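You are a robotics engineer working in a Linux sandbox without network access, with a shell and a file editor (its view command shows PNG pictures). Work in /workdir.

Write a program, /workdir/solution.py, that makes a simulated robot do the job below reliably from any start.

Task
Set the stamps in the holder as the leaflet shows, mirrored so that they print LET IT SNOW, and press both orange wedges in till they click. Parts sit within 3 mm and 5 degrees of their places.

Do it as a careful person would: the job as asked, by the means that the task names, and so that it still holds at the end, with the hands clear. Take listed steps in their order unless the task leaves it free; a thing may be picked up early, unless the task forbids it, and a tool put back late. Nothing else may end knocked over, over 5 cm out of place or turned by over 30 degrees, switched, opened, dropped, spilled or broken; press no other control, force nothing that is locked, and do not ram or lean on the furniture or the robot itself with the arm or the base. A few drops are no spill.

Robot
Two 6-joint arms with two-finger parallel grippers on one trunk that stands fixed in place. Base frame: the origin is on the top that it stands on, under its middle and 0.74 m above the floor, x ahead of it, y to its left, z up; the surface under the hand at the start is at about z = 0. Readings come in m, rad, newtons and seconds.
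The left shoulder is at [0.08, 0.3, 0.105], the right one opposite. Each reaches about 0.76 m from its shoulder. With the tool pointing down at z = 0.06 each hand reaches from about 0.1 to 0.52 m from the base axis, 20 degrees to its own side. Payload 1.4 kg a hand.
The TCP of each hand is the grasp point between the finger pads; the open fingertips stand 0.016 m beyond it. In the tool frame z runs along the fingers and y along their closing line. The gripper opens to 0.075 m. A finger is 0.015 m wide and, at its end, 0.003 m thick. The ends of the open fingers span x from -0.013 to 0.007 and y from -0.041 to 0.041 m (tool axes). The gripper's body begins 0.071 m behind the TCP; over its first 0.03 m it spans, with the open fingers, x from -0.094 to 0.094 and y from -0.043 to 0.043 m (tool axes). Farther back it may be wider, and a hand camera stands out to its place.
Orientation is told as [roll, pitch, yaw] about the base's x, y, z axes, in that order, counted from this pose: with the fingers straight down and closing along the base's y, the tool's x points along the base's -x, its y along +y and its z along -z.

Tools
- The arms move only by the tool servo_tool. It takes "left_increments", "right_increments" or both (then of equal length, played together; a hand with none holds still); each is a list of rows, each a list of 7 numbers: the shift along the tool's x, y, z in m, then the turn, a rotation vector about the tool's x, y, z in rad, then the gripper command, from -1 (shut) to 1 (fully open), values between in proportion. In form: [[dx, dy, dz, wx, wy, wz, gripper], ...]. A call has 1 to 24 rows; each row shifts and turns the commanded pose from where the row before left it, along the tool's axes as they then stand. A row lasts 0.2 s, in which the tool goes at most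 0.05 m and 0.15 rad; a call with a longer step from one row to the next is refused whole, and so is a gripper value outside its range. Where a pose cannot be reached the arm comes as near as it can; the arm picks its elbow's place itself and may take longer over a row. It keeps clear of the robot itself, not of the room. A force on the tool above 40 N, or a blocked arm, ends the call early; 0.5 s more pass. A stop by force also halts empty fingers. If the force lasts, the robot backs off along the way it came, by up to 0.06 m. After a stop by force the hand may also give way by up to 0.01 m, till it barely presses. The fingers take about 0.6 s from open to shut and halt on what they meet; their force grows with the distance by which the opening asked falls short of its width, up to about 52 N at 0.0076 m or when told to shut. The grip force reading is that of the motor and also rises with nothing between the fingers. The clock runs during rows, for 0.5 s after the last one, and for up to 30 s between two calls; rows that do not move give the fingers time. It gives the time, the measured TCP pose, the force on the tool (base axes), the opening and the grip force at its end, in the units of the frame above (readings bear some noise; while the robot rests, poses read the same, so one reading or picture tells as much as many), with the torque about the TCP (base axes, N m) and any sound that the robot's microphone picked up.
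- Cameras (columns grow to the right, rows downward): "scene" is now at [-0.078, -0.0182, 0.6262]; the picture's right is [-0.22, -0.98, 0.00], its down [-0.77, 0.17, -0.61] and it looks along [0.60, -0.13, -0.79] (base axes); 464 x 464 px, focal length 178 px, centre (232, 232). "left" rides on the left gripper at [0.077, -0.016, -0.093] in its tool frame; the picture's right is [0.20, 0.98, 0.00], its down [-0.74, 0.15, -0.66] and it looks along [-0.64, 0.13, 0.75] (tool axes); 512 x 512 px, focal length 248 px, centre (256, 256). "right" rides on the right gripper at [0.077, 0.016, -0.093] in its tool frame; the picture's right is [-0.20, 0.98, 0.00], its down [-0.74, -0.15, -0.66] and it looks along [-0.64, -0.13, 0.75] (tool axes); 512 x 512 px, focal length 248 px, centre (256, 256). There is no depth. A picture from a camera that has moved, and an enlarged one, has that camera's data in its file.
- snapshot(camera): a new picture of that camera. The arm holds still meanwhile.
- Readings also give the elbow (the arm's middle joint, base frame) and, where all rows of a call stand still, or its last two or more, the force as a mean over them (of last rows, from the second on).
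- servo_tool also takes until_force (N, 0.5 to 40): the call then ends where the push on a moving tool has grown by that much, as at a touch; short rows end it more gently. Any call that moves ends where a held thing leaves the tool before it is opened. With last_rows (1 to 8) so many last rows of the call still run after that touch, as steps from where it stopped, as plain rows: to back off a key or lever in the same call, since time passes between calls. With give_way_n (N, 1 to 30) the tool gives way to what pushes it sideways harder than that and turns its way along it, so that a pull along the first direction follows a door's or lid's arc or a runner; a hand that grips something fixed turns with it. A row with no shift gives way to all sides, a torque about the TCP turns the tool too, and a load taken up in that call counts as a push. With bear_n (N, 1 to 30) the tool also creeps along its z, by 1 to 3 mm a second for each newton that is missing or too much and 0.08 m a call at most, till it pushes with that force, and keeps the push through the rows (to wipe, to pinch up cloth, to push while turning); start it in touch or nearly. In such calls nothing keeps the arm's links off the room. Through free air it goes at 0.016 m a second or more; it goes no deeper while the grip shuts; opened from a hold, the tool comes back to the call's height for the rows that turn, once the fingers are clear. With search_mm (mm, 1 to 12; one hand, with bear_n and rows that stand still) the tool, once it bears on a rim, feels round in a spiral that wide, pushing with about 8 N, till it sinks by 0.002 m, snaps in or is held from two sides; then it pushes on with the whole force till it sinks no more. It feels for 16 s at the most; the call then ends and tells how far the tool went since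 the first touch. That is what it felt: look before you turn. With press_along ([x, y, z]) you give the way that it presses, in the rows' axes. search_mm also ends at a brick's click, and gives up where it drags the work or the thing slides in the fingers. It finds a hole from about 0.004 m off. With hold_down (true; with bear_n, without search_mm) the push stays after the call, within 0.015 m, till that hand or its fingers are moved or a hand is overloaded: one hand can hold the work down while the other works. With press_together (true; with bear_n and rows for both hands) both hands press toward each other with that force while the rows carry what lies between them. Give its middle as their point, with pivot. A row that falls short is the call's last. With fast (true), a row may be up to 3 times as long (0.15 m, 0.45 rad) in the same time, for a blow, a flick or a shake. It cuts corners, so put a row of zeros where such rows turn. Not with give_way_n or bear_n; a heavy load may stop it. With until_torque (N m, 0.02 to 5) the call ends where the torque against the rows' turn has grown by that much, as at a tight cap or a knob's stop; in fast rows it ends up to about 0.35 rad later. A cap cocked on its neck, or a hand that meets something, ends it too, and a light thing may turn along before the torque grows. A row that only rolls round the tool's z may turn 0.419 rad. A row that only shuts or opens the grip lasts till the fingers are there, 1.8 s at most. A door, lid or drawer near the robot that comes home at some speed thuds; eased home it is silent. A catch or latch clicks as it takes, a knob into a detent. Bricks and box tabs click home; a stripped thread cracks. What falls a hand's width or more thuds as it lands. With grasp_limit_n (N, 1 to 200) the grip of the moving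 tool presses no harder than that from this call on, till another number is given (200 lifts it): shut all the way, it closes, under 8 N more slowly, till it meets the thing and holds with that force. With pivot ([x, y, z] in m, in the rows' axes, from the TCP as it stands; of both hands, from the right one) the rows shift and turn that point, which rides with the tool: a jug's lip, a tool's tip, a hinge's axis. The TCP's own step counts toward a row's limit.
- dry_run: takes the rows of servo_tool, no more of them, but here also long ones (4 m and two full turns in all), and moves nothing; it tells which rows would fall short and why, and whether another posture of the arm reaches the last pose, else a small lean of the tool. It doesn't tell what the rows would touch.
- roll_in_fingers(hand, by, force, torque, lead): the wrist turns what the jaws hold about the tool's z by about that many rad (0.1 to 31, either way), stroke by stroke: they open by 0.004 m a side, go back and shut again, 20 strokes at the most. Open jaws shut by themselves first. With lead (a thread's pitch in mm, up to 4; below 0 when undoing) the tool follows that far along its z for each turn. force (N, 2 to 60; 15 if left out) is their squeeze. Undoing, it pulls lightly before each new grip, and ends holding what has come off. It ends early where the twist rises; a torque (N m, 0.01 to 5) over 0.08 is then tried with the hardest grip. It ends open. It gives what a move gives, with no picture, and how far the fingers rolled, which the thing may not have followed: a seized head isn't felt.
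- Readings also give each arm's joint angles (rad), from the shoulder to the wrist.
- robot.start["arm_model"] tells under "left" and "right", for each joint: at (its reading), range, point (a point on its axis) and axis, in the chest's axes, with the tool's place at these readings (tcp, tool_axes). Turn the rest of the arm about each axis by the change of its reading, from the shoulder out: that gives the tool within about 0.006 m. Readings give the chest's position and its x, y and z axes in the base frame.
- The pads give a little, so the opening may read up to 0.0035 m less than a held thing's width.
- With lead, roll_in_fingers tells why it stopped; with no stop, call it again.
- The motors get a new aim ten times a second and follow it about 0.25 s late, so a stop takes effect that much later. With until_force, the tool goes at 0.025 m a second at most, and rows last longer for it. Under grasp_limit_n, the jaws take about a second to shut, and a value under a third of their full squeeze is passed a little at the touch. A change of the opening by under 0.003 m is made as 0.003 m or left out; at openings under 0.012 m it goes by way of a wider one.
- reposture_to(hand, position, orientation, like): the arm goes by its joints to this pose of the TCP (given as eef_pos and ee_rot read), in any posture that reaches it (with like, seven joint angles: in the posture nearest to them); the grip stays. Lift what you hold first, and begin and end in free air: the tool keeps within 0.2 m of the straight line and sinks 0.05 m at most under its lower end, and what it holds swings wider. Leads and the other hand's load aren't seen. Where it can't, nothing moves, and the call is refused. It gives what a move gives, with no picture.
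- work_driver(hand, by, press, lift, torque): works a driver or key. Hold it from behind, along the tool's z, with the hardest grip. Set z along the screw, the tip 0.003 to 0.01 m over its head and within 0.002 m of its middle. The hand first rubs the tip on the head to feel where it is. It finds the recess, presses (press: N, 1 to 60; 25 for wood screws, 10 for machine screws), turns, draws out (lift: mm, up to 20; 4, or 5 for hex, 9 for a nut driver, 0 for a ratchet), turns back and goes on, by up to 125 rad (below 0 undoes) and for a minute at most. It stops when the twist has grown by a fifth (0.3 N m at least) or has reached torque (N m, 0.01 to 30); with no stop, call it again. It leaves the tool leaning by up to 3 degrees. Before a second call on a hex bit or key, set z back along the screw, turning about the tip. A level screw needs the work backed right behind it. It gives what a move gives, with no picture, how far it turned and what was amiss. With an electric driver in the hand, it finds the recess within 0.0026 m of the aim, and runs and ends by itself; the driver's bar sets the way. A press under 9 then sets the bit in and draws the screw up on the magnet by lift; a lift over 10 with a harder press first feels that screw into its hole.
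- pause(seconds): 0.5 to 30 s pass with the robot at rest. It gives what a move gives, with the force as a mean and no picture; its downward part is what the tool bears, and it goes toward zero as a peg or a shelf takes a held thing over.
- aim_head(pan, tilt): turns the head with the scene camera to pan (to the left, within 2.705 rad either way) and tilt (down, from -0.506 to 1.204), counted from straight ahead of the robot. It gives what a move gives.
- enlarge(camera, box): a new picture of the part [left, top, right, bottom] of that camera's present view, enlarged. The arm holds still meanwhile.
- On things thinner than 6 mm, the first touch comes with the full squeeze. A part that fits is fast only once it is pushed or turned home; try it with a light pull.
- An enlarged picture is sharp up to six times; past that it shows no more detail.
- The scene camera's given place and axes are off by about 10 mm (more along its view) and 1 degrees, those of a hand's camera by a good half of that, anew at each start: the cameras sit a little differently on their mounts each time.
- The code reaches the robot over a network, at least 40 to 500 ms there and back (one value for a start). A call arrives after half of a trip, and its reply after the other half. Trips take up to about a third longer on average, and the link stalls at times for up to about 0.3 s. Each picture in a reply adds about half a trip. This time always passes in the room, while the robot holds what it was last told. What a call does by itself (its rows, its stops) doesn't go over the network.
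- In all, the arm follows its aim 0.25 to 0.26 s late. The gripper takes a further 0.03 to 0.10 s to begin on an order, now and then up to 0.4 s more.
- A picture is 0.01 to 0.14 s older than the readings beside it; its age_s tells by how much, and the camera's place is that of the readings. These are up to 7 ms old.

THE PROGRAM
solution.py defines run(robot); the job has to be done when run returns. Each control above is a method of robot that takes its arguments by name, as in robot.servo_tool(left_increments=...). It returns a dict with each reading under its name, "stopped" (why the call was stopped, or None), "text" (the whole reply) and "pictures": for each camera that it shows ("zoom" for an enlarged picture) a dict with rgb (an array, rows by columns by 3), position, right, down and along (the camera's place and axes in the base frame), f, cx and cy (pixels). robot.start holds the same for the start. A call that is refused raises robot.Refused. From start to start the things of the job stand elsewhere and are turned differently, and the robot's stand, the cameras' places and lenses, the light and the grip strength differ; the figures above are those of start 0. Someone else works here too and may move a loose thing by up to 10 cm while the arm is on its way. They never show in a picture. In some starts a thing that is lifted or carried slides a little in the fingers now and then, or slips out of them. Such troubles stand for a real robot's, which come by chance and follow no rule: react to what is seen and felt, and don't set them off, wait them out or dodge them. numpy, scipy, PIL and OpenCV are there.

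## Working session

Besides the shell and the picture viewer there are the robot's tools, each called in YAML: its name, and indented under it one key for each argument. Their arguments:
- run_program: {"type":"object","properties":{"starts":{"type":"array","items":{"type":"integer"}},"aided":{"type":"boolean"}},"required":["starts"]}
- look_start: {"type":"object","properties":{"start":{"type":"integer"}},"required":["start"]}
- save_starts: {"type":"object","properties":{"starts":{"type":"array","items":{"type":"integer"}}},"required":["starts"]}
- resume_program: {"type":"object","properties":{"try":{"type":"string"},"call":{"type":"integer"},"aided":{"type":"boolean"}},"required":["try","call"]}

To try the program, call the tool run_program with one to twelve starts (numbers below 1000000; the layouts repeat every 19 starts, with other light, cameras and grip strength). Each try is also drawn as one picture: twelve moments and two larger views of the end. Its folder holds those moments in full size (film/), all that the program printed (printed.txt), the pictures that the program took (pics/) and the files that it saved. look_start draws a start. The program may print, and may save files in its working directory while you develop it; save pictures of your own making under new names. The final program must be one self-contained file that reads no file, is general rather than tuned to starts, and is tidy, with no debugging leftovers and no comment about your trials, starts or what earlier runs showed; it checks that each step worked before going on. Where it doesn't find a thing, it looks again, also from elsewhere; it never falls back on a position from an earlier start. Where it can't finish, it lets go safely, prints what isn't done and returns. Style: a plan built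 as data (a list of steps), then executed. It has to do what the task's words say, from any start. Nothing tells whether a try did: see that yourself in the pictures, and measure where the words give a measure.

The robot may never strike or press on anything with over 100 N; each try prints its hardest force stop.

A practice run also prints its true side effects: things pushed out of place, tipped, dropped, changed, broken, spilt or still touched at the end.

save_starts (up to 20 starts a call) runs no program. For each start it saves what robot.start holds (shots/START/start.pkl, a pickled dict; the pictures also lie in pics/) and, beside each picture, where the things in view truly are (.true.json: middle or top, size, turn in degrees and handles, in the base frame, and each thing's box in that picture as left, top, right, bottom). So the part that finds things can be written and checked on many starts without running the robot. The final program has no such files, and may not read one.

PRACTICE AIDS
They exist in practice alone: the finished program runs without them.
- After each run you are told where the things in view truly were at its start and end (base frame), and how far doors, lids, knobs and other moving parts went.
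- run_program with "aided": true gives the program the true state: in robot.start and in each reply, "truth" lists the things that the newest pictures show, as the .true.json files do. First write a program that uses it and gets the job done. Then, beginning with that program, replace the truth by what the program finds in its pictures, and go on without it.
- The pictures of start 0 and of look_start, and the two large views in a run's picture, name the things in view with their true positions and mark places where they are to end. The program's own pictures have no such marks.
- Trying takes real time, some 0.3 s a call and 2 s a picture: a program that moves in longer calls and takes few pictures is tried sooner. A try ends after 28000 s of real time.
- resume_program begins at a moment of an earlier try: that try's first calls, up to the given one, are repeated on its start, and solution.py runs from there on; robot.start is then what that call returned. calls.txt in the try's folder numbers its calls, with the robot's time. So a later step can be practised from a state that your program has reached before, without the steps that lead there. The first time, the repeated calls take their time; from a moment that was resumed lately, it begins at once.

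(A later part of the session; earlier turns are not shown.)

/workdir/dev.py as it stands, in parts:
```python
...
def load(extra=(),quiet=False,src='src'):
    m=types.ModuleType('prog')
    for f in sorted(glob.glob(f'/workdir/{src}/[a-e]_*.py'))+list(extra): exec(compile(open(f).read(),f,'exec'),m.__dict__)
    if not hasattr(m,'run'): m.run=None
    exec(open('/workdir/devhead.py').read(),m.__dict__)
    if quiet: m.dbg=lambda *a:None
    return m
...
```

```bash
cd /workdir && cat src/e_task.py
```

```text
# ---------------------------------------------------------------------------- the job

def seat_of(row, place):
    """The pose, in the holder's frame, of the part at a place in a row, counted from the right."""
    y = -SLOT_HALF[Y] + (place + 0.5) * STAMP_SIDE
    if ROWS[row][place] != WEDGE:
        return shift(SLOT_X[row], y, STAMP_SIDE / 2 - SLOT_DEPTH)
    return shift(SLOT_X[row], (y - STAMP_SIDE / 2 + SLOT_HALF[Y]) / 2, WEDGE_SOLID.top - SLOT_DEPTH)


class Worker(Finder):
    """Carries the parts to their seats."""

    GAP, POISE = 5 * MM, SLOT_DEPTH + 3 * MM
    TOLERANCE = np.array([0.8 * MM, 2 * MM, 3 * MM, 3 * DEG, 1.5 * DEG, 1 * DEG])

    def set_part(self, row, place):
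        """Fill a place in a row, and again any earlier one that has come undone."""
        seated, part = self.table.rows[row], None
        self.in_doubt, self.clicks = ROWS[row][place] == WEDGE, 0
        for _ in range(30):
            try:
                if not self.held:
                    self.take_stock(seated)
                    part = self.choose(ROWS[row][len(seated)], part)
                    self.pick_up(part, seat_of(row, len(seated)))
                self.deliver(row)
            except Mishap as mishap:
                dbg("MISHAP", mishap)
                print(f"Trying again: {mishap}.")
                self.in_doubt = True
                self.recover()
            if len(seated) > place:
                return
        raise Trouble(f"{ROWS[row][len(seated)]} could not be set")

    def take_stock(self, seated):
        """When in doubt, account for every part; a row with a fault is undone from its open end."""
        table = self.table
        self.follow_leads()
        if self.in_doubt and not table.strays():
            faults = self.misplaced(seated)
            if not table.complete():
                self.search(table.complete)
            if faults and not table.strays():
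                dbg("UNDO", [part.name for part in faults])
                seated.pop().seat = None
            self.in_doubt = False
        for name in NAMES:
            if [part.name for part in table.parts].count(name) > KIT.count(name) and table.named(name):
                min(table.named(name), key=lambda part: part.match.max()).forget()

    def misplaced(self, parts):
        """Look at the holder, from several sides if need be; returns those parts that are not seen in their seats."""
        looks = []
        for _ in range(4):
            view = self.visit(at(self.table.holder), [0.22, 0.26, 0.3], looks, radius=115 * MM)
            if view is not None:
                holder, _ = view.fit_holder(self.table.holder)
                parts = [part for part in parts if not view.shows_seated(part.name, holder @ part.seat)]
                self.examine(view)
                if not parts:
                    break
        return parts

    def choose(self, name, last):
        """The part to take next: a stray on the holder, the one in work, one with the right face or one unread."""
        table = self.table

        def candidates():
            return table.strays() or table.named(name) or (table.named(None) if name != WEDGE else [])

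        for _ in range(3):
            for part in table.named(None):
                while part in candidates() and part.name is None and len(part.looks) < 2:
                    faces = (part.body @ FACES)[part.suspicion() > -0.4, :3, Z]
                    view = self.visit(at(part.pose), [0.17, 0.22, 0.3], part.looks, faces)
                    if view is None:
                        break
                    self.examine(view)
            if candidates():
                return min(candidates(), key=lambda part: (part is not last, norm(at(part.pose) - at(table.holder))))
            self.search(candidates)
        raise Trouble(f"{name} was not found")

    def pick_up(self, wanted, seat):
        """Pick up the wanted part or, if it is hemmed in, a neighbour."""
        by_distance = sorted((norm(at(part.pose) - at(wanted.pose)), i) for i, part in enumerate(self.table.loose()))
        for part in [self.table.loose()[i] for distance, i in by_distance if distance < 70 * MM]:
            self.route = Route(self.table, part, seat)
            cost, arm, tool, skew = self.route.first_grip()
            dbg("PICK", part.name, arm.side, cost, at(tool) * 1e3, "tilt", np.arcsin(tool[Z, X]) / DEG, "skew", skew / DEG)
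            if np.isfinite(cost):
                break
        else:
            raise Trouble(f"{wanted.name or 'a stamp'} cannot be gripped where it lies")
        try:
            self.opening[arm] = opening_for(skew)
            self.travel(arm, arm.joints_for(hovering(tool)))
            self.grip(arm, part, self.aim_grip(arm, part, tool), skew)
        except Mishap:
            self.table.bans.append((arm, tool))
            raise
        self.in_doubt |= part in self.table.strays()
        if skew or self.table.strays():
            self.route.tries = 0
        part.looks = []
        self.move(arm, hovering(self.tool(arm)))
        self.check_grasp(arm, 2 * MM)

    def aim_grip(self, arm, part, tool):
        """Look at the part from just above it and fit the tool's pose to what is seen."""
        expected, name = part.pose, part.name
        if part not in self.examine(self.look(arm, cloud(at(expected), 55 * MM))):
            if part in self.table.parts:
                self.lose(part)
            raise Mishap("the part is not where it was")
        tool = part.pose @ np.linalg.inv(expected) @ tool
        reach = Reach(self.table, arm, part, self.opening[arm])
        tool = shift(0, 0, np.clip(4 * MM - reach.terrain.clearance(tool, reach.tips), 0, 3 * MM)) @ tool
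        if part.name != name or apart(part.pose, expected)[1] > 12 * DEG or np.isinf(reach.cost(tool)):
            raise Mishap("the part needs another grip")
        return tool

    def lower(self, arm, tool, leeway):
        if self.feel(arm, tool, 10, 4 * MM) and apart(self.tool(arm), tool)[0] > leeway:
            raise Mishap("the fingers met something")

    def grip(self, arm, part, tool, skew):
        """Shut the fingers on the part; their opening tells whether they hold it, and how far it is still askew."""
        self.move(arm, hovering(tool, 26 * MM))
        self.settle(arm)
        self.lower(arm, tool, 5 * MM)
        self.set_fingers(arm, 0)
        grasps = np.linalg.inv(swivelled(part.pose, skew * np.linspace(0, 1, 7))) @ tool
        misfits = abs(np.ptp(grasps[:, :3, Y] @ part.solid.envelope.T, axis=1) - self.width(arm) - 1.2 * MM)
        if misfits.min() > 3.3 * MM:
            self.set_fingers(arm, max(opening_for(skew), self.width(arm) + 6 * MM))
            raise Mishap("the grip missed")
        x, _, z, _, pitch, _ = step_between(tool, self.tool(arm))
        self.held, self.grasp = part, grasps[misfits.argmin()] @ shift(x, 0, z) @ turn(Y, pitch)

    def check_grasp(self, arm, sideways=0.3 * MM):
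        """Measure how the part lies between the fingers, in case it has slid."""
        part, tool = self.held, self.tool(arm)
        expected = tool @ np.linalg.inv(self.grasp)
        view = self.look(arm, cloud(at(expected), 33 * MM))
        keep("grasp", part.name, arm.errors, self.grasp, view.place, tool)
        pose = view.find_held(part.solid, expected, tool, sideways)
        dbg("  grasp", at(np.linalg.inv(tool) @ pose) / MM, at(np.linalg.inv(self.grasp)) / MM, step_between(moved_to(tool, 0), moved_to(pose @ self.grasp, 0))[3:] / DEG)
        self.grasp = np.linalg.inv(pose) @ tool
        part.put(pose)

    def deliver(self, row):
        """Take the held part to the row's next seat if this grip allows, else to a free spot."""
        arm, part, seated = self.active, self.held, self.table.rows[row]
        if part.name != ROWS[row][len(seated)]:
            self.route.tries = 0
        planned = GRASPS[nearest_grasp(self.grasp)]
        goal, planned_goal = self.route.goal(arm, self.grasp), self.route.goal(arm, planned)
        if goal is None:
            if planned_goal is not None:
                self.table.bans.append((arm, planned_goal @ planned))
            self.put_down(arm)
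            return
        try:
            self.insert(arm, np.linalg.inv(self.table.holder) @ goal)
        except Mishap:
            self.route.tries -= 1
            if self.route.tries == 0:
                self.table.bans.append((arm, goal @ self.grasp))
            raise
        seated.append(part)

    def put_down(self, arm):
        _, spot, tool = self.route.stopover(arm, self.grasp)
        dbg("PUT", _, spot, None if tool is None else np.arcsin(tool[Z, X]) / DEG)
        if spot is None:
            raise Trouble("there is no free spot to put a part down")

        def landing(height):
            pose = tool @ np.linalg.inv(self.grasp)
            return moved_to(pose, spot + [0, 0, self.held.solid.rest_height(pose) + height]) @ self.grasp

        try:
            self.travel(arm, arm.joints_for(landing(HOVER)))
            self.check_grasp(arm)
            if self.feel(arm, landing(9 * MM), 9, 4 * MM):
                self.table.leads.append(spot + [0, 0, STAMP_SIDE / 2])
                raise Mishap("the spot is taken")
        except Mishap:
            self.route.forgo(spot)
            raise
        self.feel(arm, landing(-5 * MM), 6, 1.5 * MM)
        dbg("  landed", step_between(landing(0), self.tool(arm)) / np.repeat([MM, DEG], 3))
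        self.let_go(arm)

    def let_go(self, arm):
        self.held.put(level(self.tool(arm) @ np.linalg.inv(self.grasp)))
        self.held = None
        self.release(arm)
        self.move(arm, hovering(self.tool(arm), 32 * MM))

    def insert(self, arm, seat):
        """Lower the held part into the slot, slide it up to its neighbour and let go."""
        part = self.held
        gap, push = (1 * MM, 0) if part.name == WEDGE else (self.GAP, -3 * MM)

        def tool_at(x, y, z):
            return holder @ shift(x, y, z) @ seat @ self.grasp

        def miss(x, y, z):
            return step_between(holder @ shift(at(seat) + [x, y, z]),
                                self.tool(arm) @ np.linalg.inv(self.grasp) @ moved_to(seat, 0).T)

        holder = self.table.holder
        self.travel(arm, arm.joints_for(tool_at(0, gap, 38 * MM)))
        holder = self.sense_holder(arm)
        self.check_grasp(arm)
        self.move(arm, tool_at(0, gap, 32 * MM))
        if self.feel(arm, tool_at(0, gap, self.POISE + 1 * MM), 12, 4 * MM):
            raise Mishap("something is in the way over the slot")
        for sideways in np.array([0, 0, 1.5, -1.5, 3, -3]) * MM:
            for _ in range(4):
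                self.settle(arm, 0.4)
                holder = self.sense_holder(arm)
                dbg("  aim", miss(sideways, gap, self.POISE) / np.repeat([MM, DEG], 3))
                if (abs(miss(sideways, gap, self.POISE)) < self.TOLERANCE).all():
                    break
                self.move(arm, tool_at(sideways, gap, self.POISE), pace=4 * MM)
            self.feel(arm, tool_at(sideways, gap, 3 * MM), 15, 1.5 * MM)
            dbg("  IN", miss(0, gap, 0) / np.repeat([MM, DEG], 3))
            if miss(0, gap, 0)[Z] < 7 * MM:
                break
            self.move(arm, tool_at(sideways, gap, self.POISE + 2 * MM), pace=4 * MM)
            self.check_grasp(arm)
        else:
            raise Mishap("the part does not enter the slot")
        tips = carry(seat @ self.grasp, arm.shape(STAMP_SIDE)[0])
        for wiggle in np.array([0, 1.5, -1.5]) * DEG:
            self.move(arm, swivelled(tool_at(0, push, 2.5 * MM - min(tips[:, Z].min(), 0)), wiggle), pace=2 * MM)
            self.feel(arm, swivelled(tool_at(0, push, -4 * MM), wiggle), 7, 1.5 * MM)
            dbg("  floor", miss(0, 0, 0) / np.repeat([MM, DEG], 3))
            if part.name == WEDGE or (miss(0, 0, 0)[[Y, Z]] < [2 * MM, 3 * MM]).all():
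                break
        self.let_go(arm)
        holder = self.sense_holder(arm)
        view = self.look(arm, cloud(at(holder @ seat), 40 * MM))
        keep("seated", part.name, holder, seat, view.place)
        if not view.shows_seated(part.name, holder @ seat):
            raise Mishap("the part does not sit right")
        part.put(self.table.holder @ seat)
        part.seat = seat

    def press_wedge(self, row):
        """Press a row's wedge straight down till it clicks: under the flat fingertips, or else held by its top."""
        seat, wedge = seat_of(row, ROWS[row].index(WEDGE)), self.table.rows[row][-1]
        on_top = seat @ shift(0, 0, WEDGE_SOLID.top) @ HALF_TURNS @ DOWN @ shift(2 * MM, 0, -16 * MM)
        astride = seat @ shift(0, 0, 4 * MM) @ turn(Z, 90 * DEG) @ turn(Y, np.arange(-15, 16, 5) * DEG) @ GRIP
        for grips, opening in [(on_top, 6 * MM), (astride, OPENING)] * 3:
            tools = shift(0, 0, 4 * MM) @ self.table.holder @ grips
            costs = np.array([Reach(self.table, arm, wedge, opening).cost(tools) + 0.5 * (arm is not self.active)
                              for arm in self.arms])
            which, best = np.unravel_index(costs.argmin(), costs.shape)
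            dbg("PRESS", self.arms[which].side, opening, costs, self.clicks)
            if np.isinf(costs.min()):
                continue
            try:
                self.press(self.arms[which], grips[best], opening)
            except Mishap as mishap:
                dbg("MISHAP", mishap)
                print(f"Trying again: {mishap}.")
                self.recover()
            if self.clicks:
                return
            self.table.bans.append((self.arms[which], tools[best]))
        raise Trouble("the wedge does not click")

    def press(self, arm, grip, opening):
        self.opening[arm] = opening
        self.travel(arm, arm.joints_for(shift(0, 0, 30 * MM) @ self.table.holder @ grip))
        for height in (22 * MM, 11 * MM):
            tool = self.sense_holder(arm) @ grip
            self.move(arm, shift(0, 0, height) @ tool, pace=4 * MM)
            self.settle(arm)
        self.lower(arm, tool, 9 * MM)
        tool = shift(0, 0, max(self.tool(arm)[Z, 3] - tool[Z, 3], 0)) @ tool
        if opening == OPENING:
            self.set_fingers(arm, 0)
        for depth in np.arange(5, 31, 2.5) * MM:
            self.move(arm, shift(0, 0, -depth) @ tool, pace=1.5 * MM)
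            dbg("  depth", depth * 1e3, self.readings[arm.side + "_wrist_force"], self.clicks)
            if self.clicks or self.readings[arm.side + "_wrist_force"][Z] > 31:
                break
        self.move(arm, tool, pace=4 * MM)
        self.set_fingers(arm, opening)
        self.move(arm, hovering(tool, 30 * MM))

    def check_rows(self):
        """Make sure that every part sits in its place in the finished holder."""
        faults = self.misplaced(sum(self.table.rows, []))
        if faults:
            raise Trouble("not seen in place: " + ", ".join(part.name for part in faults))

    def withdraw(self):
        """Put down what is held and take the hands away."""
        for _ in range(4):
            try:
                if self.held:
                    self.put_down(self.active)
                if self.active:
                    self.go_home(self.active)
                return
            except (Mishap, Trouble):
                self.recover()
        raise Trouble("the hands could not be withdrawn")


def make_plan():
    """The job as a list of steps: what each achieves, the Worker's method and its arguments."""
    plan = [("clear the view", Worker.clear_the_view, ()),
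            ("find the holder", Worker.find_holder, ()),
            ("calibrate the right arm", Worker.calibrate, ("right",)),
            ("calibrate the left arm", Worker.calibrate, ("left",)),
            ("find the parts", Worker.survey, ())]
    for row, names in enumerate(ROWS):
        for place, name in enumerate(names):
            plan.append((f"set {name} in row {row + 1}", Worker.set_part, (row, place)))
        plan.append((f"press the wedge of row {row + 1} home", Worker.press_wedge, (row,)))
    return plan + [("check both rows", Worker.check_rows, ()), ("withdraw the hands", Worker.withdraw, ())]


def run(robot):
    worker, plan = Worker(robot), make_plan()
    for done, (_, action, arguments) in enumerate(plan):
        dbg("=====", plan[done][0])
        try:
            action(worker, *arguments)
        except (Trouble, Mishap) as trouble:
            print(f"Stopped: {trouble}. Not done: " + "; ".join(step[0] for step in plan[done:]))
            with contextlib.suppress(Trouble, Mishap):
                worker.withdraw()
            return
    print("Done: both rows are set and both wedges have clicked.")
```

```bash
cd /workdir && grep -n "heard" runs/*/notes.txt | grep -v "heard: snap'" | cut -c1-260 | head -60; echo; ls runs/030_start331 | head -20; echo; tail -5 runs/030_start331/calls.txt
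```

```text
runs/025_start157/notes.txt:1018:[540]   play right 17 t 1028.700 [ 351.24 -310.75  239.98] F [0.2, 0.7, -0.4] w 0.000 stopped in row 16 (right hand): the held thing left the tool; the commanded pose is now the measured one ['heard: thud', 'stopped in row 16 (
runs/027_start166/notes.txt:516:[267]   play right 3 t 450.500 [275.09 -97.23  56.65] F [-1.4, -1.4, 0.7] w 0.005  ['heard: pop']
runs/027_start201/notes.txt:623:[337]   play left 3 t 623.300 [270.65 106.88  58.78] F [-1.0, 1.2, -0.7] w 0.005  ['heard: pop']
runs/030_start331/notes.txt:507:[250]   play right 3 t 432.500 [285.88 -95.59  59.9 ] F [-1.3, -1.1, -0.3] w 0.005  ['heard: pop']

calls.txt
film
film.png
kept.pkl
log.pkl
notes.txt
pics
printed.txt
solution.py

474 814.2 s servo_tool
475 815.7 s servo_tool
476 817.7 s servo_tool
477 817.9 s enlarge
478 823.6 s servo_tool
```

```bash
cd /workdir && grep -h -o "heard: [a-z ,]*" runs/*/notes.txt | sort | uniq -c; cat devhead.py
```

```text
      3 heard: pop
    109 heard: snap
      1 heard: thud
import pickle as _pk, time as _tm
_notes = open("notes.txt", "w") if __name__ != "prog" else None
_calls = []
def dbg(*a):
    def f(v):
        if isinstance(v, (float, np.floating)): return "%.3f" % v
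        if isinstance(v, np.ndarray): return np.array2string(v, precision=2, suppress_small=True, max_line_width=200)
        return str(v)
    print("[%d]" % len(_calls), *map(f, a), file=_notes, flush=True)
_kept = []
def keep(*a): _kept.append((len(_calls),) + a)
class _Logged:
    def __init__(s, r): s.r, s.start, s.Refused = r, r.start, r.Refused
    def __getattr__(s, name):
        def call(**k):
            try: out = getattr(s.r, name)(**k)
            except s.Refused as e:
                _calls.append((name, k, {"refused": str(e)})); dbg("REFUSED", e); raise
            _calls.append((name, k, out if "pictures" not in out else {**out, "pictures": {c: {**p, "rgb": cv2.imencode(".png", p["rgb"])[1]} for c, p in out["pictures"].items()}}))
            return out
        return call
_run = run
def run(robot):
    t = _tm.process_time()
    try: _run(_Logged(robot))
    finally:
        dbg("cpu", _tm.process_time() - t)
        _pk.dump((robot.start, _calls), open("log.pkl", "wb"))
        _pk.dump(_kept, open("kept.pkl", "wb"))
```

```bash
cd /workdir && sed -n 505,524p runs/027_start166/notes.txt | cut -c1-200; echo ------; sed -n 610,630p runs/027_start201/notes.txt | cut -c1-200; grep -n "seated wedge" runs/027_start166/notes.txt runs/027_start201/notes.txt runs/030_start331/notes.txt
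```

```text
[262]   holder 0.936 [ 0.43 -2.01 -1.69  0.02  0.4  -0.24]
[263]   play right 4 t 445.300 [273.95 -98.48  65.8 ] F [0.7, 0.6, -0.1] w 0.005  
[263]   off [ 1.17 -0.57 -0.19  0.45 -0.17 -0.23]
[264]   play right 4 t 446.700 [274.4  -98.72  55.77] F [-0.2, -0.1, 4.8] w 0.005  
[264]   off [ 0.73 -0.82 -1.17  0.46 -0.05 -0.18]
[265]   play right 4 t 448.100 [273.4  -98.93  55.1 ] F [1.5, 0.9, 11.8] w 0.005  
[265]   off [ 1.76 -1.02 -4.31  0.06  0.12 -0.06]
[265]   depth 5.000 [1.5, 0.9, 11.8] 0
[266]   play right 3 t 449.300 [273.29 -98.34  53.89] F [1.7, -0.5, 16.4] w 0.005  ['heard: snap']
[266]   off [ 1.87 -0.43 -5.6  -0.22  0.3  -0.06]
[266]   depth 7.500 [1.7, -0.5, 16.4] 1
[267]   play right 3 t 450.500 [275.09 -97.23  56.65] F [-1.4, -1.4, 0.7] w 0.005  ['heard: pop']
[267]   off [ 0.03  0.67 -0.88 -0.28  0.25  0.06]
[268]   play right 1 t 451.300 [275.09 -97.23  56.65] F [-1.1, -0.7, 0.6] w 0.005  ['heard: snap']
[269]   play right 4 t 452.700 [275.26 -98.2   84.39] F [-0.3, -0.4, -1.9] w 0.005  
[269]   off [-0.15 -0.3   1.38 -0.17  0.35  0.06]
[269] ===== set * in row 2
[269] PICK * right 1.235 [80.8  59.23 28.89] tilt 10.000 skew 0.000
[270]   play right 9 t 457.200 [80.48 58.49 68.32] F [-0.9, -3.3, -0.1] w 0.034  
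[271]  part? stamp 1.177 [77.2  51.17 13.25]
------
[330]   holder 0.986 [-0.23  2.36 -1.22 -0.26  0.24 -0.01]
[331]   play left 4 t 616.000 [267.53 106.11  76.43] F [-2.5, 2.6, -1.0] w 0.005  
[331]   off [ 2.46 -1.76  0.35 -0.02  0.2   0.16]
[332]   holder 0.967 [-0.5   2.54 -1.19 -0.32  0.28 -0.02]
[333]   play left 4 t 617.700 [269.21 106.95  66.69] F [-0.7, -0.2, 1.0] w 0.005  
[333]   off [ 0.55 -1.14 -0.97  0.04  0.05 -0.14]
[334]   play left 4 t 619.200 [268.71 106.26  58.76] F [0.6, -0.6, 2.0] w 0.005 stopped in row 4 (left hand): the force on the tool changed by as much as was asked; the commanded pose now lies on the 
[335]   play left 5 t 620.900 [268.86 106.73  58.05] F [-0.4, -0.1, 10.3] w 0.005  
[335]   off [ 0.91 -1.37 -4.28  0.39  0.33 -0.27]
[335]   depth 5.000 [-0.4, -0.1, 10.3] 0
[336]   play left 3 t 622.100 [269.32 107.04  56.52] F [2.6, -1.3, 15.8] w 0.005  ['heard: snap']
[336]   off [ 0.45 -1.07 -5.25  0.51  0.22 -0.27]
[336]   depth 7.500 [2.6, -1.3, 15.8] 1
[337]   play left 3 t 623.300 [270.65 106.88  58.78] F [-1.0, 1.2, -0.7] w 0.005  ['heard: pop']
[337]   off [-0.9  -1.21 -0.01  0.1   0.06 -0.14]
[338]   play left 1 t 624.200 [270.65 106.88  58.78] F [-1.2, 1.9, -0.4] w 0.005  ['heard: snap']
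[339]   play left 4 t 625.600 [271.19 108.28  88.03] F [-0.1, -0.5, -0.9] w 0.005  
[339]   off [-1.45  0.02  0.72  0.    0.19 -0.09]
[339] ===== set * in row 2
[339] PICK * left 1.216 [181.98 350.16  40.85] tilt 5.000 skew 0.000
[340]   play left 14 t 631.300 [184.09 349.05  80.86] F [0.3, -1.4, 0.1] w 0.034  
runs/027_start166/notes.txt:497:[258]   seated wedge 1.000 0.040
runs/027_start166/notes.txt:816:[434]   seated wedge 1.000 0.000
runs/027_start166/notes.txt:845:[446]   seated wedge 1.000 0.023
runs/027_start166/notes.txt:852:[446]   seated wedge 1.000 0.000
runs/027_start201/notes.txt:602:[325]   seated wedge 1.000 0.013
runs/027_start201/notes.txt:1106:[611]   seated wedge 1.000 0.000
runs/027_start201/notes.txt:1144:[626]   seated wedge 0.156 0.000
runs/027_start201/notes.txt:1151:[626]   seated wedge 1.000 0.000
runs/027_start201/notes.txt:1154:[628]   seated wedge 1.000 0.016
runs/030_start331/notes.txt:489:[241]   seated wedge 1.000 0.017
runs/030_start331/notes.txt:904:[464]   seated wedge 1.000 0.000
runs/030_start331/notes.txt:935:[477]   seated wedge 1.000 0.006
runs/030_start331/notes.txt:942:[477]   seated wedge 1.000 0.000
```

```bash
cd /workdir && cat > t50.py <<'E'
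import pickle,sys,glob,re
for f in sorted(glob.glob('runs/0[23]*/log.pkl')):
    try: start,calls=pickle.load(open(f,'rb'))
    except Exception as e: continue
    out=[]
    for i,(n,k,r) in enumerate(calls):
        t=r.get('text','')
        m=[l for l in t.split('\n') if 'heard' in l]
        if m: out.append((i+1,n,m))
    if any('pop' in ' '.join(m) or len(m)>1 or ',' in m[0] for _,_,m in out) or len(out)!=2: print(f,out)
E
timeout 550 python3 t50.py
```

```text
runs/020_start0/log.pkl []
runs/021_start106/log.pkl [(415, 'servo_tool', ['heard: snap'])]
runs/022_start118/log.pkl []
runs/023_start133/log.pkl []
runs/023_start134/log.pkl []
runs/023_start135/log.pkl []
runs/023_start136/log.pkl []
runs/024_start153/log.pkl [(438, 'servo_tool', ['heard: snap'])]
runs/025_start157/log.pkl [(313, 'servo_tool', ['heard: snap']), (540, 'servo_tool', ['heard: thud']), (587, 'servo_tool', ['heard: snap'])]
runs/025_start158/log.pkl []
runs/026_start163/log.pkl []
runs/027_start166/log.pkl [(266, 'servo_tool', ['heard: snap']), (267, 'servo_tool', ['heard: pop']), (268, 'servo_tool', ['heard: snap']), (441, 'servo_tool', ['heard: snap'])]
runs/027_start201/log.pkl [(336, 'servo_tool', ['heard: snap']), (337, 'servo_tool', ['heard: pop']), (338, 'servo_tool', ['heard: snap']), (621, 'servo_tool', ['heard: snap'])]
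runs/030_start331/log.pkl [(249, 'servo_tool', ['heard: snap']), (250, 'servo_tool', ['heard: pop']), (251, 'servo_tool', ['heard: snap']), (472, 'servo_tool', ['heard: snap'])]
```

```bash
cd /workdir && cat src/b_vision.py
```

```text
# ---------------------------------------------------------------------------- shapes of the kit

class Solid:
    """A convex part, given by rectangular sections (half x, half y, z) in mm."""

    SPACING, FEWEST = 1.5 * MM, (42, 20)

    def __init__(self, sections, rests, relief=0.0):
        self.corners = np.vstack([rectangle(*section) for section in sections]) * MM
        self.rests, self.top = rests, self.corners[:, Z].max()
        hull = ConvexHull(self.corners)
        samples = []
        for i, others in enumerate(hull.neighbors):
            for j in others[others > i]:
                normals = hull.equations[[i, j], :3]
                if normals[0] @ normals[1] < 0.999:
                    a, b = self.corners[np.intersect1d(hull.simplices[i], hull.simplices[j])]
                    for point in polyline([a, b], self.SPACING)[1:-1]:
                        samples.append([point, unit(b - a), *normals])
        self.points, self.along, *self.normals = np.moveaxis(np.array(samples), 1, 0)
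        top = self.corners[-4:] * [0.9, 0.9, 1] + [0, 0, relief]
        self.envelope = np.vstack([self.corners, top])

    def edges(self, view, pose):
        """The outline, and the creases within it, as the view shows them."""
        sight = carry(np.linalg.inv(pose), at(view.place)[None]) - self.points
        first, second = ((normal * unit(sight)).sum(1) for normal in self.normals)
        outward = np.where((first > second)[:, None], self.normals[1], self.normals[0])
        bare = ~view.conceals(carry(pose, self.points + 0.6 * MM * outward))
        outline, crease = bare & (first * second < 0), bare & (np.minimum(first, second) > 0.15)
        return [(self.points[outline], self.along[outline], outward[outline], view.warmth, False),
                (self.points[crease], self.along[crease], outward[crease], view.light, True)]

    def rest_height(self, pose):
        """How high the middle stands over the lowest corner."""
        return -(pose[..., Z, :3] @ self.envelope.T).min(-1)


class Rim:
    """The outer edge of the holder's top."""

    SPACING, FEWEST = 3 * MM, (20,)

    def __init__(self):
        corners = rectangle(*HOLDER_HALF)
        sides = [(polyline([a, b], self.SPACING)[1:-1], unit(b - a))
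                 for a, b in zip(corners, np.roll(corners, -1, 0))]
        self.points = np.vstack([points for points, _ in sides])
        self.along = np.vstack([0 * points + along for points, along in sides])

    def edges(self, view, pose):
        points = carry(pose, self.points)
        open_to_view = (view.sample(view.hidden, points) < 0.1) & view.within(view.pixels(points), 4)
        along = self.along[open_to_view]
        return [(self.points[open_to_view], along, np.cross(along, [0, 0, 1]), view.metal, False)]


def spun(poses, count, span=2 * np.pi):
    return (turn(Z, np.arange(count) * span / count)[:, None] @ np.array(poses)).reshape(-1, 4, 4)


STAMP_SOLID = Solid(
    [(10.5, 10.5, -12), (12, 12, -10.5), (12, 12, 10.9), (10.9, 10.9, 12)],
    np.vstack([spun(FACES[:1], 9, np.pi / 2),
               spun([turn(X, 22 * DEG), turn(X, 25 * DEG) @ turn(Z, 45 * DEG), turn(X, 42 * DEG)], 24)]),
    RELIEF)
WEDGE_SOLID = Solid(
    [(10.65, 5.25, -11.7), (12, 9.15, -3.7), (12, 9.15, 10.6), (10.9, 8.05, 11.7)],
    np.vstack([spun(FACES[[1, 3]], 30), spun(FACES[[0, 5]], 15, np.pi)]))
RIM = Rim()
SHAKES = twist(np.random.default_rng(0).normal(size=(60, 6)) * np.repeat([2.5 * MM, 22 * DEG], 3))

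# The raised faces as seen from above, in mm to the right and toward the back: half width and pen strokes.
ROUND = vectors(np.cos(np.arange(25) * np.pi / 12), np.sin(np.arange(25) * np.pi / 12))
GLYPHS = {
    "L": (6.5, [[(4.7, 9), (4.7, -7.3), (-7, -7.3)]]),
    "E": (6.7, [[(-7, 7.3), (4.9, 7.3), (4.9, -7.3), (-7, -7.3)], [(4.9, 0.2), (-4.5, 0.2)]]),
    "T": (7.7, [[(-8, 7.3), (8, 7.3)], [(0, 7.3), (0, -9)]]),
    "I": (2.0, [[(0, 9), (0, -9)]]),
    "N": (7.4, [[(-5.8, 9), (-5.8, -9), (5.8, 9), (5.8, -9)]]),
    "W": (10.4, [[(-8.8, 9), (-4.6, -9), (0, 9), (4.6, -9), (8.8, 9)]]),
    "O": (9.0, [ROUND * (6.7, 7.5)]),
    "S": (8.0, [[(-4.9, 5.6), (-4.1, 6.8), (-2.2, 7.6), (0.2, 7.7), (3, 7.2), (4.8, 5.6), (5, 3.6), (3.6, 1.7),
                 (0.2, 0.5), (-3.4, -0.5), (-5.4, -2.3), (-5.6, -4.4), (-4.2, -6.6), (-1.4, -7.5),
                 (1.8, -7.4), (4.5, -6.3), (5.4, -4.9)]]),
    "*": (11.0, [[tip, -tip] for tip in 8.4 * ROUND[0:12:4]] + [4.4 * ROUND]),
}
NAMES = list(GLYPHS)
REVERSIBLE = ("I", "N", "O", "*", WEDGE)
GLYPH_CELL = 0.5 * MM


def glyph_picture(half_width, strokes):
    """A glyph over the stamp's x (rows) and y (columns)."""
    cells = (np.arange(44) - 21.5) * GLYPH_CELL / MM
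    back, left = grid(cells, cells).T
    pen = (1.83, 1.48)
    line = np.vstack([polyline(stroke, 0.2) for stroke in strokes])
    distance = cKDTree(line / pen).query(vectors(-left, back) / pen)[0]
    inside = np.minimum.reduce([(1 - distance) * 1.65, half_width - abs(left), 8.9 - abs(back)])
    return np.clip(0.5 + inside / 0.7, 0, 1).reshape(44, 44).astype(np.float32)


GLYPH_PICTURES = {name: glyph_picture(*glyph) for name, glyph in GLYPHS.items()}


# ---------------------------------------------------------------------------- pictures

def white_balance(pictures):
    """Gains that give the board its known green."""
    pixels = np.vstack([cv2.blur(picture["rgb"], (3, 3)).reshape(-1, 3) for picture in pictures]) + 1.0
    red, green, blue = np.log(pixels).T
    board = (green - red > 0.3) & (green - blue > 0.1) & (red - blue > -0.7) & (pixels[:, 1] > 35)
    if board.sum() < 300:
        return None
    return np.float32([np.exp(np.median((green - red)[board]) - 0.54), 1,
                       np.exp(np.median((green - blue)[board]) - 0.15)])


class View:
    """A picture, its camera's pose and what its colours tell."""

    def __init__(self, picture, place, gains):
        self.place, self.focal = place, picture["f"]
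        self.centre = np.array([picture["cx"], picture["cy"]], float)
        self.size = np.array(picture["rgb"].shape[1::-1])
        sharp, soft = (cv2.GaussianBlur(picture["rgb"] * gains, (0, 0), blur) for blur in (0.7, 1.5))
        rgb = np.where(soft.max(2, keepdims=True) < 45, soft, sharp)
        red, green, blue = cv2.split(np.log(rgb + 8))
        self.light = np.log(sharp.mean(2) + 8)
        self.green = (green - red > 0.2) & (green - blue > 0.05) & (red - blue > -0.6)
        self.teal = (red - blue < -0.5) & (green - blue < 0.08)
        self.warm = (red - blue > 0.08 + 4 / (rgb[..., 0] + 8)) & (green - red < 0.12)
        self.dark = (rgb.max(2) < 50) & (green - red < 0.15) & ~self.warm
        self.orange = (green - blue > 0.26) & (red - green > 0.27)
        self.wood = self.warm & (red - green < 0.22)
        self.red_ink = np.clip((red - green - 0.25) / 0.3, 0, 1) * (green - blue < 0.3)
        self.teal_ink = np.clip((blue - red - 0.05) / 0.4, 0, 1)
        self.parts = self.fill_parts()
        inner = cv2.erode(self.parts, disc(2)) > 0
        self.warmth = np.where(inner, 1, np.clip(red - blue, -0.25, 0.22) / 0.22).astype(np.float32)
        self.metal = np.sqrt(sharp[..., 0] / 25)
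        self.veil, self.hidden = (cv2.dilate(cv2.morphologyEx(mask, cv2.MORPH_OPEN, disc(2)), disc(2))
                                  for mask in (np.uint8(self.dark & ~inner), self.dark | self.parts))
        self.holder = None

    def fill_parts(self):
        """Wood, red and orange, together with the labels and snowflakes that they enclose."""
        warm = cv2.morphologyEx(np.uint8(self.warm), cv2.MORPH_CLOSE, disc(2))
        between = cv2.morphologyEx(warm, cv2.MORPH_CLOSE, disc(2 + self.focal / 80))
        spans = 0 * warm
        for outline in outlines(warm | between & self.teal):
            cv2.fillConvexPoly(spans, cv2.convexHull(outline), 1)
        gaps = cv2.connectedComponents(spans & ~warm, connectivity=4)[1]
        flakes = np.bincount(gaps.ravel(), self.teal.ravel()) > 0.12 * np.bincount(gaps.ravel())
        solid = warm | spans & flakes[gaps]
        filled = cv2.drawContours(0 * warm, outlines(solid), -1, 1, cv2.FILLED)
        return cv2.morphologyEx(filled & (solid | ~self.green), cv2.MORPH_OPEN, disc(1))

    def pixels(self, points):
        local = (points - at(self.place)) @ self.place[:3, :3]
        return self.centre + self.focal * local[..., :2] / np.maximum(local[..., 2:], 1e-4)

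    def scale(self, point):
        """Pixels per metre at a point."""
        return self.focal / np.maximum((point - at(self.place)) @ self.place[:3, Z], 0.02)

    def point_at(self, pixels, height):
        """Where the rays through these pixels reach a height."""
        ray = vectors(*np.moveaxis((pixels - self.centre) / self.focal, -1, 0), 1) @ self.place[:3, :3].T
        return at(self.place) + ray * ((height - self.place[Z, 3]) / np.minimum(ray[..., Z:], -1e-3))

    def within(self, pixels, margin=0):
        return ((pixels > margin) & (pixels < self.size - margin)).all(-1)

    def conceals(self, points):
        """Which points are veiled by fingers or set parts, or lie behind the holder's top."""
        veiled = self.sample(self.veil, points) > 0.5
        if self.holder is None:
            return veiled
        x, y, _ = abs(carry(np.linalg.inv(self.holder), self.point_at(self.pixels(points), HOLDER_TOP))).T
        slot = (abs(x - SLOT_X[0]) < SLOT_HALF[X]) & (y < SLOT_HALF[Y])
        return veiled | (points[:, Z] < HOLDER_TOP) & (x < HOLDER_HALF[X]) & (y < HOLDER_HALF[Y]) & ~slot

    def shows_well(self, points):
        """Whether these points are all in the picture, and neither far off nor seen at a graze."""
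        sight = at(self.place) - points.mean(0)
        return self.within(self.pixels(points), 3).all() and sight[Z] > 1.3 * sight @ sight

    @staticmethod
    def read(image, pixels):
        if not pixels.size:
            return np.zeros(pixels.shape[:-1], np.float32)
        where = np.float32(np.clip(pixels, -9, 9999) - 0.5).reshape(len(pixels), -1, 2)
        return cv2.remap(np.asarray(image, np.float32), where, None, cv2.INTER_LINEAR).reshape(pixels.shape[:-1])

    def sample(self, image, points):
        return self.read(image, self.pixels(points))

    def flatten(self, image, frame, shape, cell):
        """The image as it lies on a frame's plane, with x down the rows and y along them."""
        xs, ys = ((np.arange(n) - (n - 1) / 2) * cell for n in shape)
        return self.sample(image, carry(frame, grid(xs, ys, [0])).reshape(*shape, 3))

    def cover(self, points):
        """A mask of the outline round some points."""
        outline = cv2.convexHull(np.int32(np.clip(self.pixels(points), -9999, 9999)))
        return cv2.fillConvexPoly(np.zeros(self.size[::-1], np.uint8), outline, 1)

    def trace(self, pose, points, along, outward, image, either_way, reach):
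        """Find edges near a shape's points: the pixel, the normal there and whether each is distinct."""
        here = self.pixels(carry(pose, points))
        tangent = unit(self.pixels(carry(pose, points + 1e-4 * along)) - here)
        normal = tangent[:, ::-1] * [1, -1]
        normal *= np.sign(((self.pixels(carry(pose, points + 1e-4 * outward)) - here) * normal).sum(1))[:, None]
        blur = max(0.7, reach / 8)
        steps = np.arange(-reach - 3 * blur, reach + 3 * blur, blur / 2)
        across = here[:, None] + steps[:, None] * normal[:, None]
        profile = sum(self.read(image, across + k * tangent[:, None]) for k in (-1, 0, 1)) / 3
        fall = -5 * gaussian_filter1d(profile, 2, axis=1, order=1)
        fall = 2 * abs(fall) if either_way else fall
        peak = (fall >= np.roll(fall, 1, 1)) & (fall > np.roll(fall, -1, 1)) & (abs(steps) < reach)
        best = (np.minimum(fall, 1) * peak * (1 - 0.4 * abs(steps) / reach)).argmax(1).clip(1, len(steps) - 2)
        rows = np.arange(len(best))
        before, top, after = (fall[rows, best + k] for k in (-1, 0, 1))
        offset = steps[best] + blur / 4 * np.clip((before - after) / np.minimum(before - 2 * top + after, -1e-6), -1, 1)
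        found = here + offset[:, None] * normal
        return found, normal, peak[rows, best] & (top > 0.15) & self.within(found, 4)

    def fit(self, shape, start, spread, reaches, axes=None):
        """Draw a shape onto the edges in the picture.

        spread: how far it may shift along and turn about the axes.  reaches: how far each round
        looks for the edges.  Returns the pose and, for each kind of edge, the share that fits.
        """
        frame = moved_to(np.eye(4) if axes is None else axes, at(start))
        own, scale, change = np.linalg.inv(frame) @ start, self.scale(at(start)), np.eye(4)
        prior = np.diag(np.asarray(spread, float) ** -2)
        for reach in reaches:
            pose = frame @ change @ own
            groups = shape.edges(self, pose)
            traced = [(group[0], *self.trace(pose, *group, max(reach * scale, 1.8))) for group in groups]
            points, found, normal, good = (np.concatenate(column) for column in zip(*traced))
            sizes = [len(group[0]) for group in groups]
            kinds = np.repeat(np.arange(len(groups)), sizes)
            weight = good * np.where(kinds == 0, 1, 0.5 * (reach < 1.2 * MM)) * shape.SPACING / STAMP_SIDE
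            facing = unit(np.c_[normal, -((found - self.centre) * normal).sum(1) / self.focal])
            facing = facing @ self.place[:3, :3].T @ frame[:3, :3]
            eye = carry(np.linalg.inv(frame), at(self.place)[None])
            tolerance = max(reach / 3, 0.35 / scale)
            for _ in range(4):
                now = carry(change @ own, points)
                miss = ((eye - now) * facing).sum(1)
                slope = np.c_[facing, np.cross(now, facing)]
                pull = slope.T * weight / (1 + (miss / tolerance) ** 2) ** 2 / (tolerance / 2) ** 2
                change = twist(np.linalg.solve(pull @ slope + prior,
                                               pull @ miss - prior @ step_between(np.eye(4), change))) @ change
        fits = good * np.exp(-0.5 * (miss / tolerance) ** 2)
        return frame @ change @ own, np.bincount(kinds, fits, len(groups)) / np.maximum(sizes, shape.FEWEST)

    def grey_block(self, height):
        """Where, at this height, the holder's outline sets grey apart from green best, and how well."""
        cell, shape, frame = 4 * MM, (190, 380), shift(0.3, 0, height)
        plan = self.flatten(np.where(self.green, -1, np.where(self.hidden > 0, 0, 1)), frame, shape, cell)
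        cells = grid(*[(np.arange(67) - 33) * cell] * 2, [0])
        options = []
        for yaw in turn(Z, np.arange(-90, 90, 4) * DEG):
            beyond = (abs(carry(yaw.T, cells)[:, :2]) - HOLDER_HALF).max(1).reshape(67, 67)
            inside, around = beyond < 0, (beyond > 0) & (beyond < 18 * MM)
            score = cv2.filter2D(plan, -1, inside / inside.sum() - around / around.sum())
            where = (np.unravel_index(score.argmax(), shape) - (np.array(shape) - 1) / 2) * cell
            options.append((score.max(), frame @ shift(*where, 0) @ yaw))
        return top_of(options)

    def find_holder(self, least):
        """The holder's pose, with either long side at the back, if at least this share of its rim fits."""
        best = (least, None)
        for nearer in (0, 25 * MM, -25 * MM):
            score, rough = self.grey_block(HOLDER_TOP + nearer)
            if score > 0.9:
                pose, (share,) = self.fit(RIM, rough, np.repeat([20 * MM, 4 * DEG], 3),
                                          np.array([12, 8, 5, 3, 1.5, 0.8, 0.8]) * MM)
                dbg("find_holder", nearer, score, "rim share", share)
                best = top_of([best, (share, pose)])
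            if best[0] > 0.93:
                break
        return best[1]

    def fit_holder(self, guess):
        """The holder's pose if it is near the guess, and the share of its rim that fits."""
        pose, (share,) = self.fit(RIM, guess, np.repeat([3 * MM, 0.4 * DEG], 3), np.array([6, 3, 1.5, 0.8, 0.8]) * MM)
        return pose, share

    def blobs(self, mask):
        """Where patches of the mask lie that are about as large as a part, or a few."""
        _, _, stats, middles = cv2.connectedComponentsWithStats(mask)
        points = self.point_at(middles[1:] + 0.5, 20 * MM)
        share = stats[1:, cv2.CC_STAT_AREA] / (self.scale(points) * STAMP_SIDE) ** 2
        return points[(share > 0.35) & (share < 10)]

    def outline_matches(self, mask, solid, point):
        """For each way of resting, where near the point the solid's outline fits the mask best, and how well."""
        cell, span, half = 1.25 * MM, 36, 22
        sight = unit(point - at(self.place))
        first = unit(np.cross(sight, self.place[:3, Y]))
        frame = shift(point)
        frame[:3, :3] = np.array([first, np.cross(sight, first), sight]).T
        plan = self.flatten(mask, frame, (2 * span + 1,) * 2, cell)
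        distance = norm(point - at(self.place))
        corners = carry(solid.rests, solid.corners) @ frame[:3, :3]
        corners = corners[..., 1::-1] * distance / (distance + corners[..., 2:]) / cell + half
        scores, places = [], []
        for outline in corners:
            inside = np.zeros((2 * half + 1,) * 2, np.uint8)
            cv2.fillConvexPoly(inside, cv2.convexHull(np.int32(outline * 16)), 1, shift=4)
            around = cv2.dilate(inside, disc(2)) - inside
            inside = cv2.erode(inside, None)
            weights = np.float32(inside / inside.sum() * 2 - around / around.sum())
            _, score, _, (column, row) = cv2.minMaxLoc(cv2.matchTemplate(plan, weights, cv2.TM_CCORR))
            scores.append(score)
            places.append([row + half - span, column + half - span, 0])
        return np.array(scores), carry(frame, np.array(places) * cell)

    def find_part(self, mask, point, grounds, hints):
        """The part that explains the mask near a point best: its solid, how well it fits and its pose.

        From afar, the ground tells its distance better than its size does.
        """
        patch = self.cover(point + STAMP_SOLID.corners * 1.3) & mask
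        orange = (patch & self.orange).sum() > (patch & self.wood).sum()
        solid = WEDGE_SOLID if orange else STAMP_SOLID
        own = mask & (cv2.dilate(np.uint8(self.orange), disc(2)) if orange else
                      1 - cv2.morphologyEx(np.uint8(self.orange), cv2.MORPH_OPEN, disc(3)))
        own = np.float32(np.where(own, 1, 0.5 * self.veil))
        known = [part.pose for part in hints if part.solid is solid and norm(at(part.pose) - point) < 20 * MM]
        fits = [(score + 0.08, pose) for score, pose in (self.fit_part(own, solid, start) for start in known)]
        for ground in [*grounds, max(grounds) + 10 * MM, min(grounds) - 8 * MM]:
            middle = self.point_at(self.pixels(point), ground + STAMP_SIDE / 2)
            fits += [self.fit_part(own, solid, *start) for start in self.likely_poses(own, solid, middle, ground)]
            if top_of(fits)[0] > 1:
                break
        for shake in SHAKES:
            score, pose = top_of(fits)
            if 0.4 < score < 1:
                fits.append(self.fit_part(own, solid, pose @ shake))
        score, pose = top_of(fits)
        if len(grounds) == 1 and norm(at(pose) - at(self.place)) > 0.2:
            pose = moved_to(pose, self.point_at(self.pixels(at(pose)), grounds[0] + solid.rest_height(pose)))
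        return solid, score, pose

    def likely_poses(self, mask, solid, point, ground):
        """Poses on the ground whose outlines suit the mask, each with how far it may lean."""
        scores, places = self.outline_matches(mask, solid, point)
        flat = abs(solid.rests[:, Z, :3]).max(1) > 0.999
        ranked = np.argsort(-scores - 0.04 * flat)
        best_flat = ranked[flat[ranked]][0]
        likely, faces = (12, FACES[:1]) if solid is WEDGE_SOLID else (4, FACES)
        trials = [(i, solid.rests[i], 15 * DEG) for i in dict.fromkeys([*ranked[:likely], best_flat])]
        trials += [(best_flat, solid.rests[best_flat] @ face, 1 * DEG) for face in faces]
        return [(moved_to(rest, self.point_at(self.pixels(places[i]), ground + solid.rest_height(rest))), lean)
                for i, rest, lean in trials]

    def fit_part(self, mask, solid, start, lean=15 * DEG):
        """How well a solid fits near a pose, and where; one that is nearly level is taken to be so."""
        pose, shares = self.fit(solid, start, [8 * MM] * 3 + [lean, lean, 15 * DEG], np.array([4, 2.5, 1.5, 1, 1]) * MM)
        flat = apart(pose, level(pose))[1] < 7 * DEG
        if flat:
            pose, shares = self.fit(solid, level(pose), [4 * MM] * 3 + [1 * DEG, 1 * DEG, 9 * DEG], [MM, MM])
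            pose = level(pose)
        unfilled = 1 - self.sample(mask, carry(pose, 0.8 * solid.points)).mean()
        return shares[0] + 0.3 * shares[1] - 0.1 * (not flat) - 0.4 * unfilled, pose

    def find_held(self, solid, expected, tool, sideways):
        """The pose of a part between the fingers, where it may have sunk, slid or swung; else the expected one."""
        across = unit(np.cross(at(expected) - at(self.place), tool[:3, Y]))
        slides = np.vstack([np.outer([0, 4, 8], [0, 0, -1]), np.outer([4, -4, 8, -8], across)]) * MM
        spread = [2.5 * MM, sideways, 2.5 * MM, 0.3 * DEG, 4 * DEG, 0.3 * DEG]
        best = (0.55, expected)
        for slide, pitch in itertools.product(slides, [0, -12 * DEG, 12 * DEG]):
            start = moved_to(tool @ turn(Y, pitch) @ np.linalg.inv(tool) @ expected, at(expected) + slide)
            pose, (outline, creases) = self.fit(solid, start, spread, np.array([3, 2, 1.5, 1, 1]) * MM, tool)
            if outline + 0.5 * creases > best[0] + 0.1:
                best = (outline + 0.5 * creases, pose)
            if best[0] > 0.9:
                break
        dbg("  held", best[0])
        return best[1]

    def read_face(self, face, shape=(52, 52)):
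        """How like each glyph, at each quarter turn, the relief on a face is."""
        red, teal = (np.minimum.reduce([self.flatten(ink, face @ shift(0, 0, height), shape, GLYPH_CELL)
                                        for height in (0.2 * RELIEF, 0.6 * RELIEF, RELIEF)])
                     for ink in (self.red_ink, self.teal_ink))
        return np.array([[likeness(np.rot90(teal if name == "*" else red, -quarters), name).max()
                          for name in NAMES] for quarters in range(4)])

    def shows_seated(self, name, pose):
        """Whether the part with this name is seen at this pose, give or take some millimetres along the row."""
        if name != WEDGE:
            match = self.read_face(pose @ shift(0, 0, STAMP_SOLID.top), (52, 58))
            dbg("  seated", name, match[:, NAMES.index(name)], match.max())
            return match[0, NAMES.index(name)] > max(0.72, match.max() - 0.025)
        crown = self.cover(carry(pose, rectangle(8 * MM, 5 * MM, WEDGE_SOLID.top))) > 0
        around = self.cover(carry(pose, 1.7 * WEDGE_SOLID.corners)) > 0
        for across in (-np.ptp(SLOT_X), 0, np.ptp(SLOT_X)):
            around &= self.cover(carry(pose @ shift(across, 0, 0), 1.25 * WEDGE_SOLID.corners)) == 0
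        dbg("  seated wedge", (self.orange & crown).sum() / crown.sum(), (self.orange & around).sum() / crown.sum())
        return (self.orange & crown).sum() > 0.8 * crown.sum() > 4 * (self.orange & around).sum()


def ways_round(name):
    """The turns about the upright axis that leave a part looking the same."""
    return HALF_TURNS[:1 + (name in REVERSIBLE)]


def likeness(ink, name):
    """For each place of a glyph within the ink, their overlap from 0 to 1."""
    ink, glyph = np.ascontiguousarray(ink, np.float32), GLYPH_PICTURES[name]
    total = cv2.matchTemplate(ink ** 2, np.ones_like(glyph), cv2.TM_CCORR)
    return 2 * cv2.matchTemplate(ink, glyph, cv2.TM_CCORR) / (total + (glyph ** 2).sum())


class Part:
    """A stamp or wedge: where it lies, and what has been read on each face of its body."""

    def __init__(self, solid, pose):
        self.solid, self.body, self.spin = solid, pose, np.eye(4)
        self.name = WEDGE if solid is WEDGE_SOLID else None
        self.match, self.sight = np.zeros((6, 4, len(NAMES))), np.zeros(6)
        self.looks, self.seat = [], None

    @property
    def pose(self):
        return self.body @ self.spin

    def put(self, pose):
        self.body = pose @ self.spin.T

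    def saw(self, view, pose):
        if self.solid is WEDGE_SOLID:
            self.body = nearest(pose @ HALF_TURNS, self.body)
            return
        body = nearest(pose @ CUBE_TURNS, self.body)
        distance, angle = apart(body, self.body)
        if distance > 12 * MM or angle > 25 * DEG:
            self.sight[:] = self.match[:] = 0
        self.body = body
        faces = body @ FACES @ shift(0, 0, STAMP_SIDE / 2)
        facing = (unit(at(view.place) - at(faces)) * faces[:, :3, Z]).sum(1)
        for i in np.flatnonzero(facing > np.maximum(0.7 * self.sight, 0.36)):
            self.match[i], self.sight[i] = view.read_face(faces[i]), facing[i]
        face, quarters, glyph = np.unravel_index(self.match.argmax(), self.match.shape)
        second, first = np.sort(self.match.max((0, 1)))[-2:]
        if first > max(0.72, second + 0.04):
            self.name = NAMES[glyph]
            self.spin = nearest(CUBE_TURNS[4 * face + quarters] @ ways_round(self.name), self.spin)
        else:
            as_before = FACES[:, :3, Z] @ self.spin[:3, Z]
            self.name, self.spin = None, FACES[np.argmax(self.suspicion() + 0.1 * faces[:, Z, Z] + 0.04 * as_before)]

    def suspicion(self):
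        """For each face, how likely it is to bear the relief; below -0.4 it is blank."""
        return 2 * self.match.max((1, 2)) - self.sight

    def forget(self):
        self.name, self.looks = None, []
        self.sight[:] = self.match[:] = 0
```

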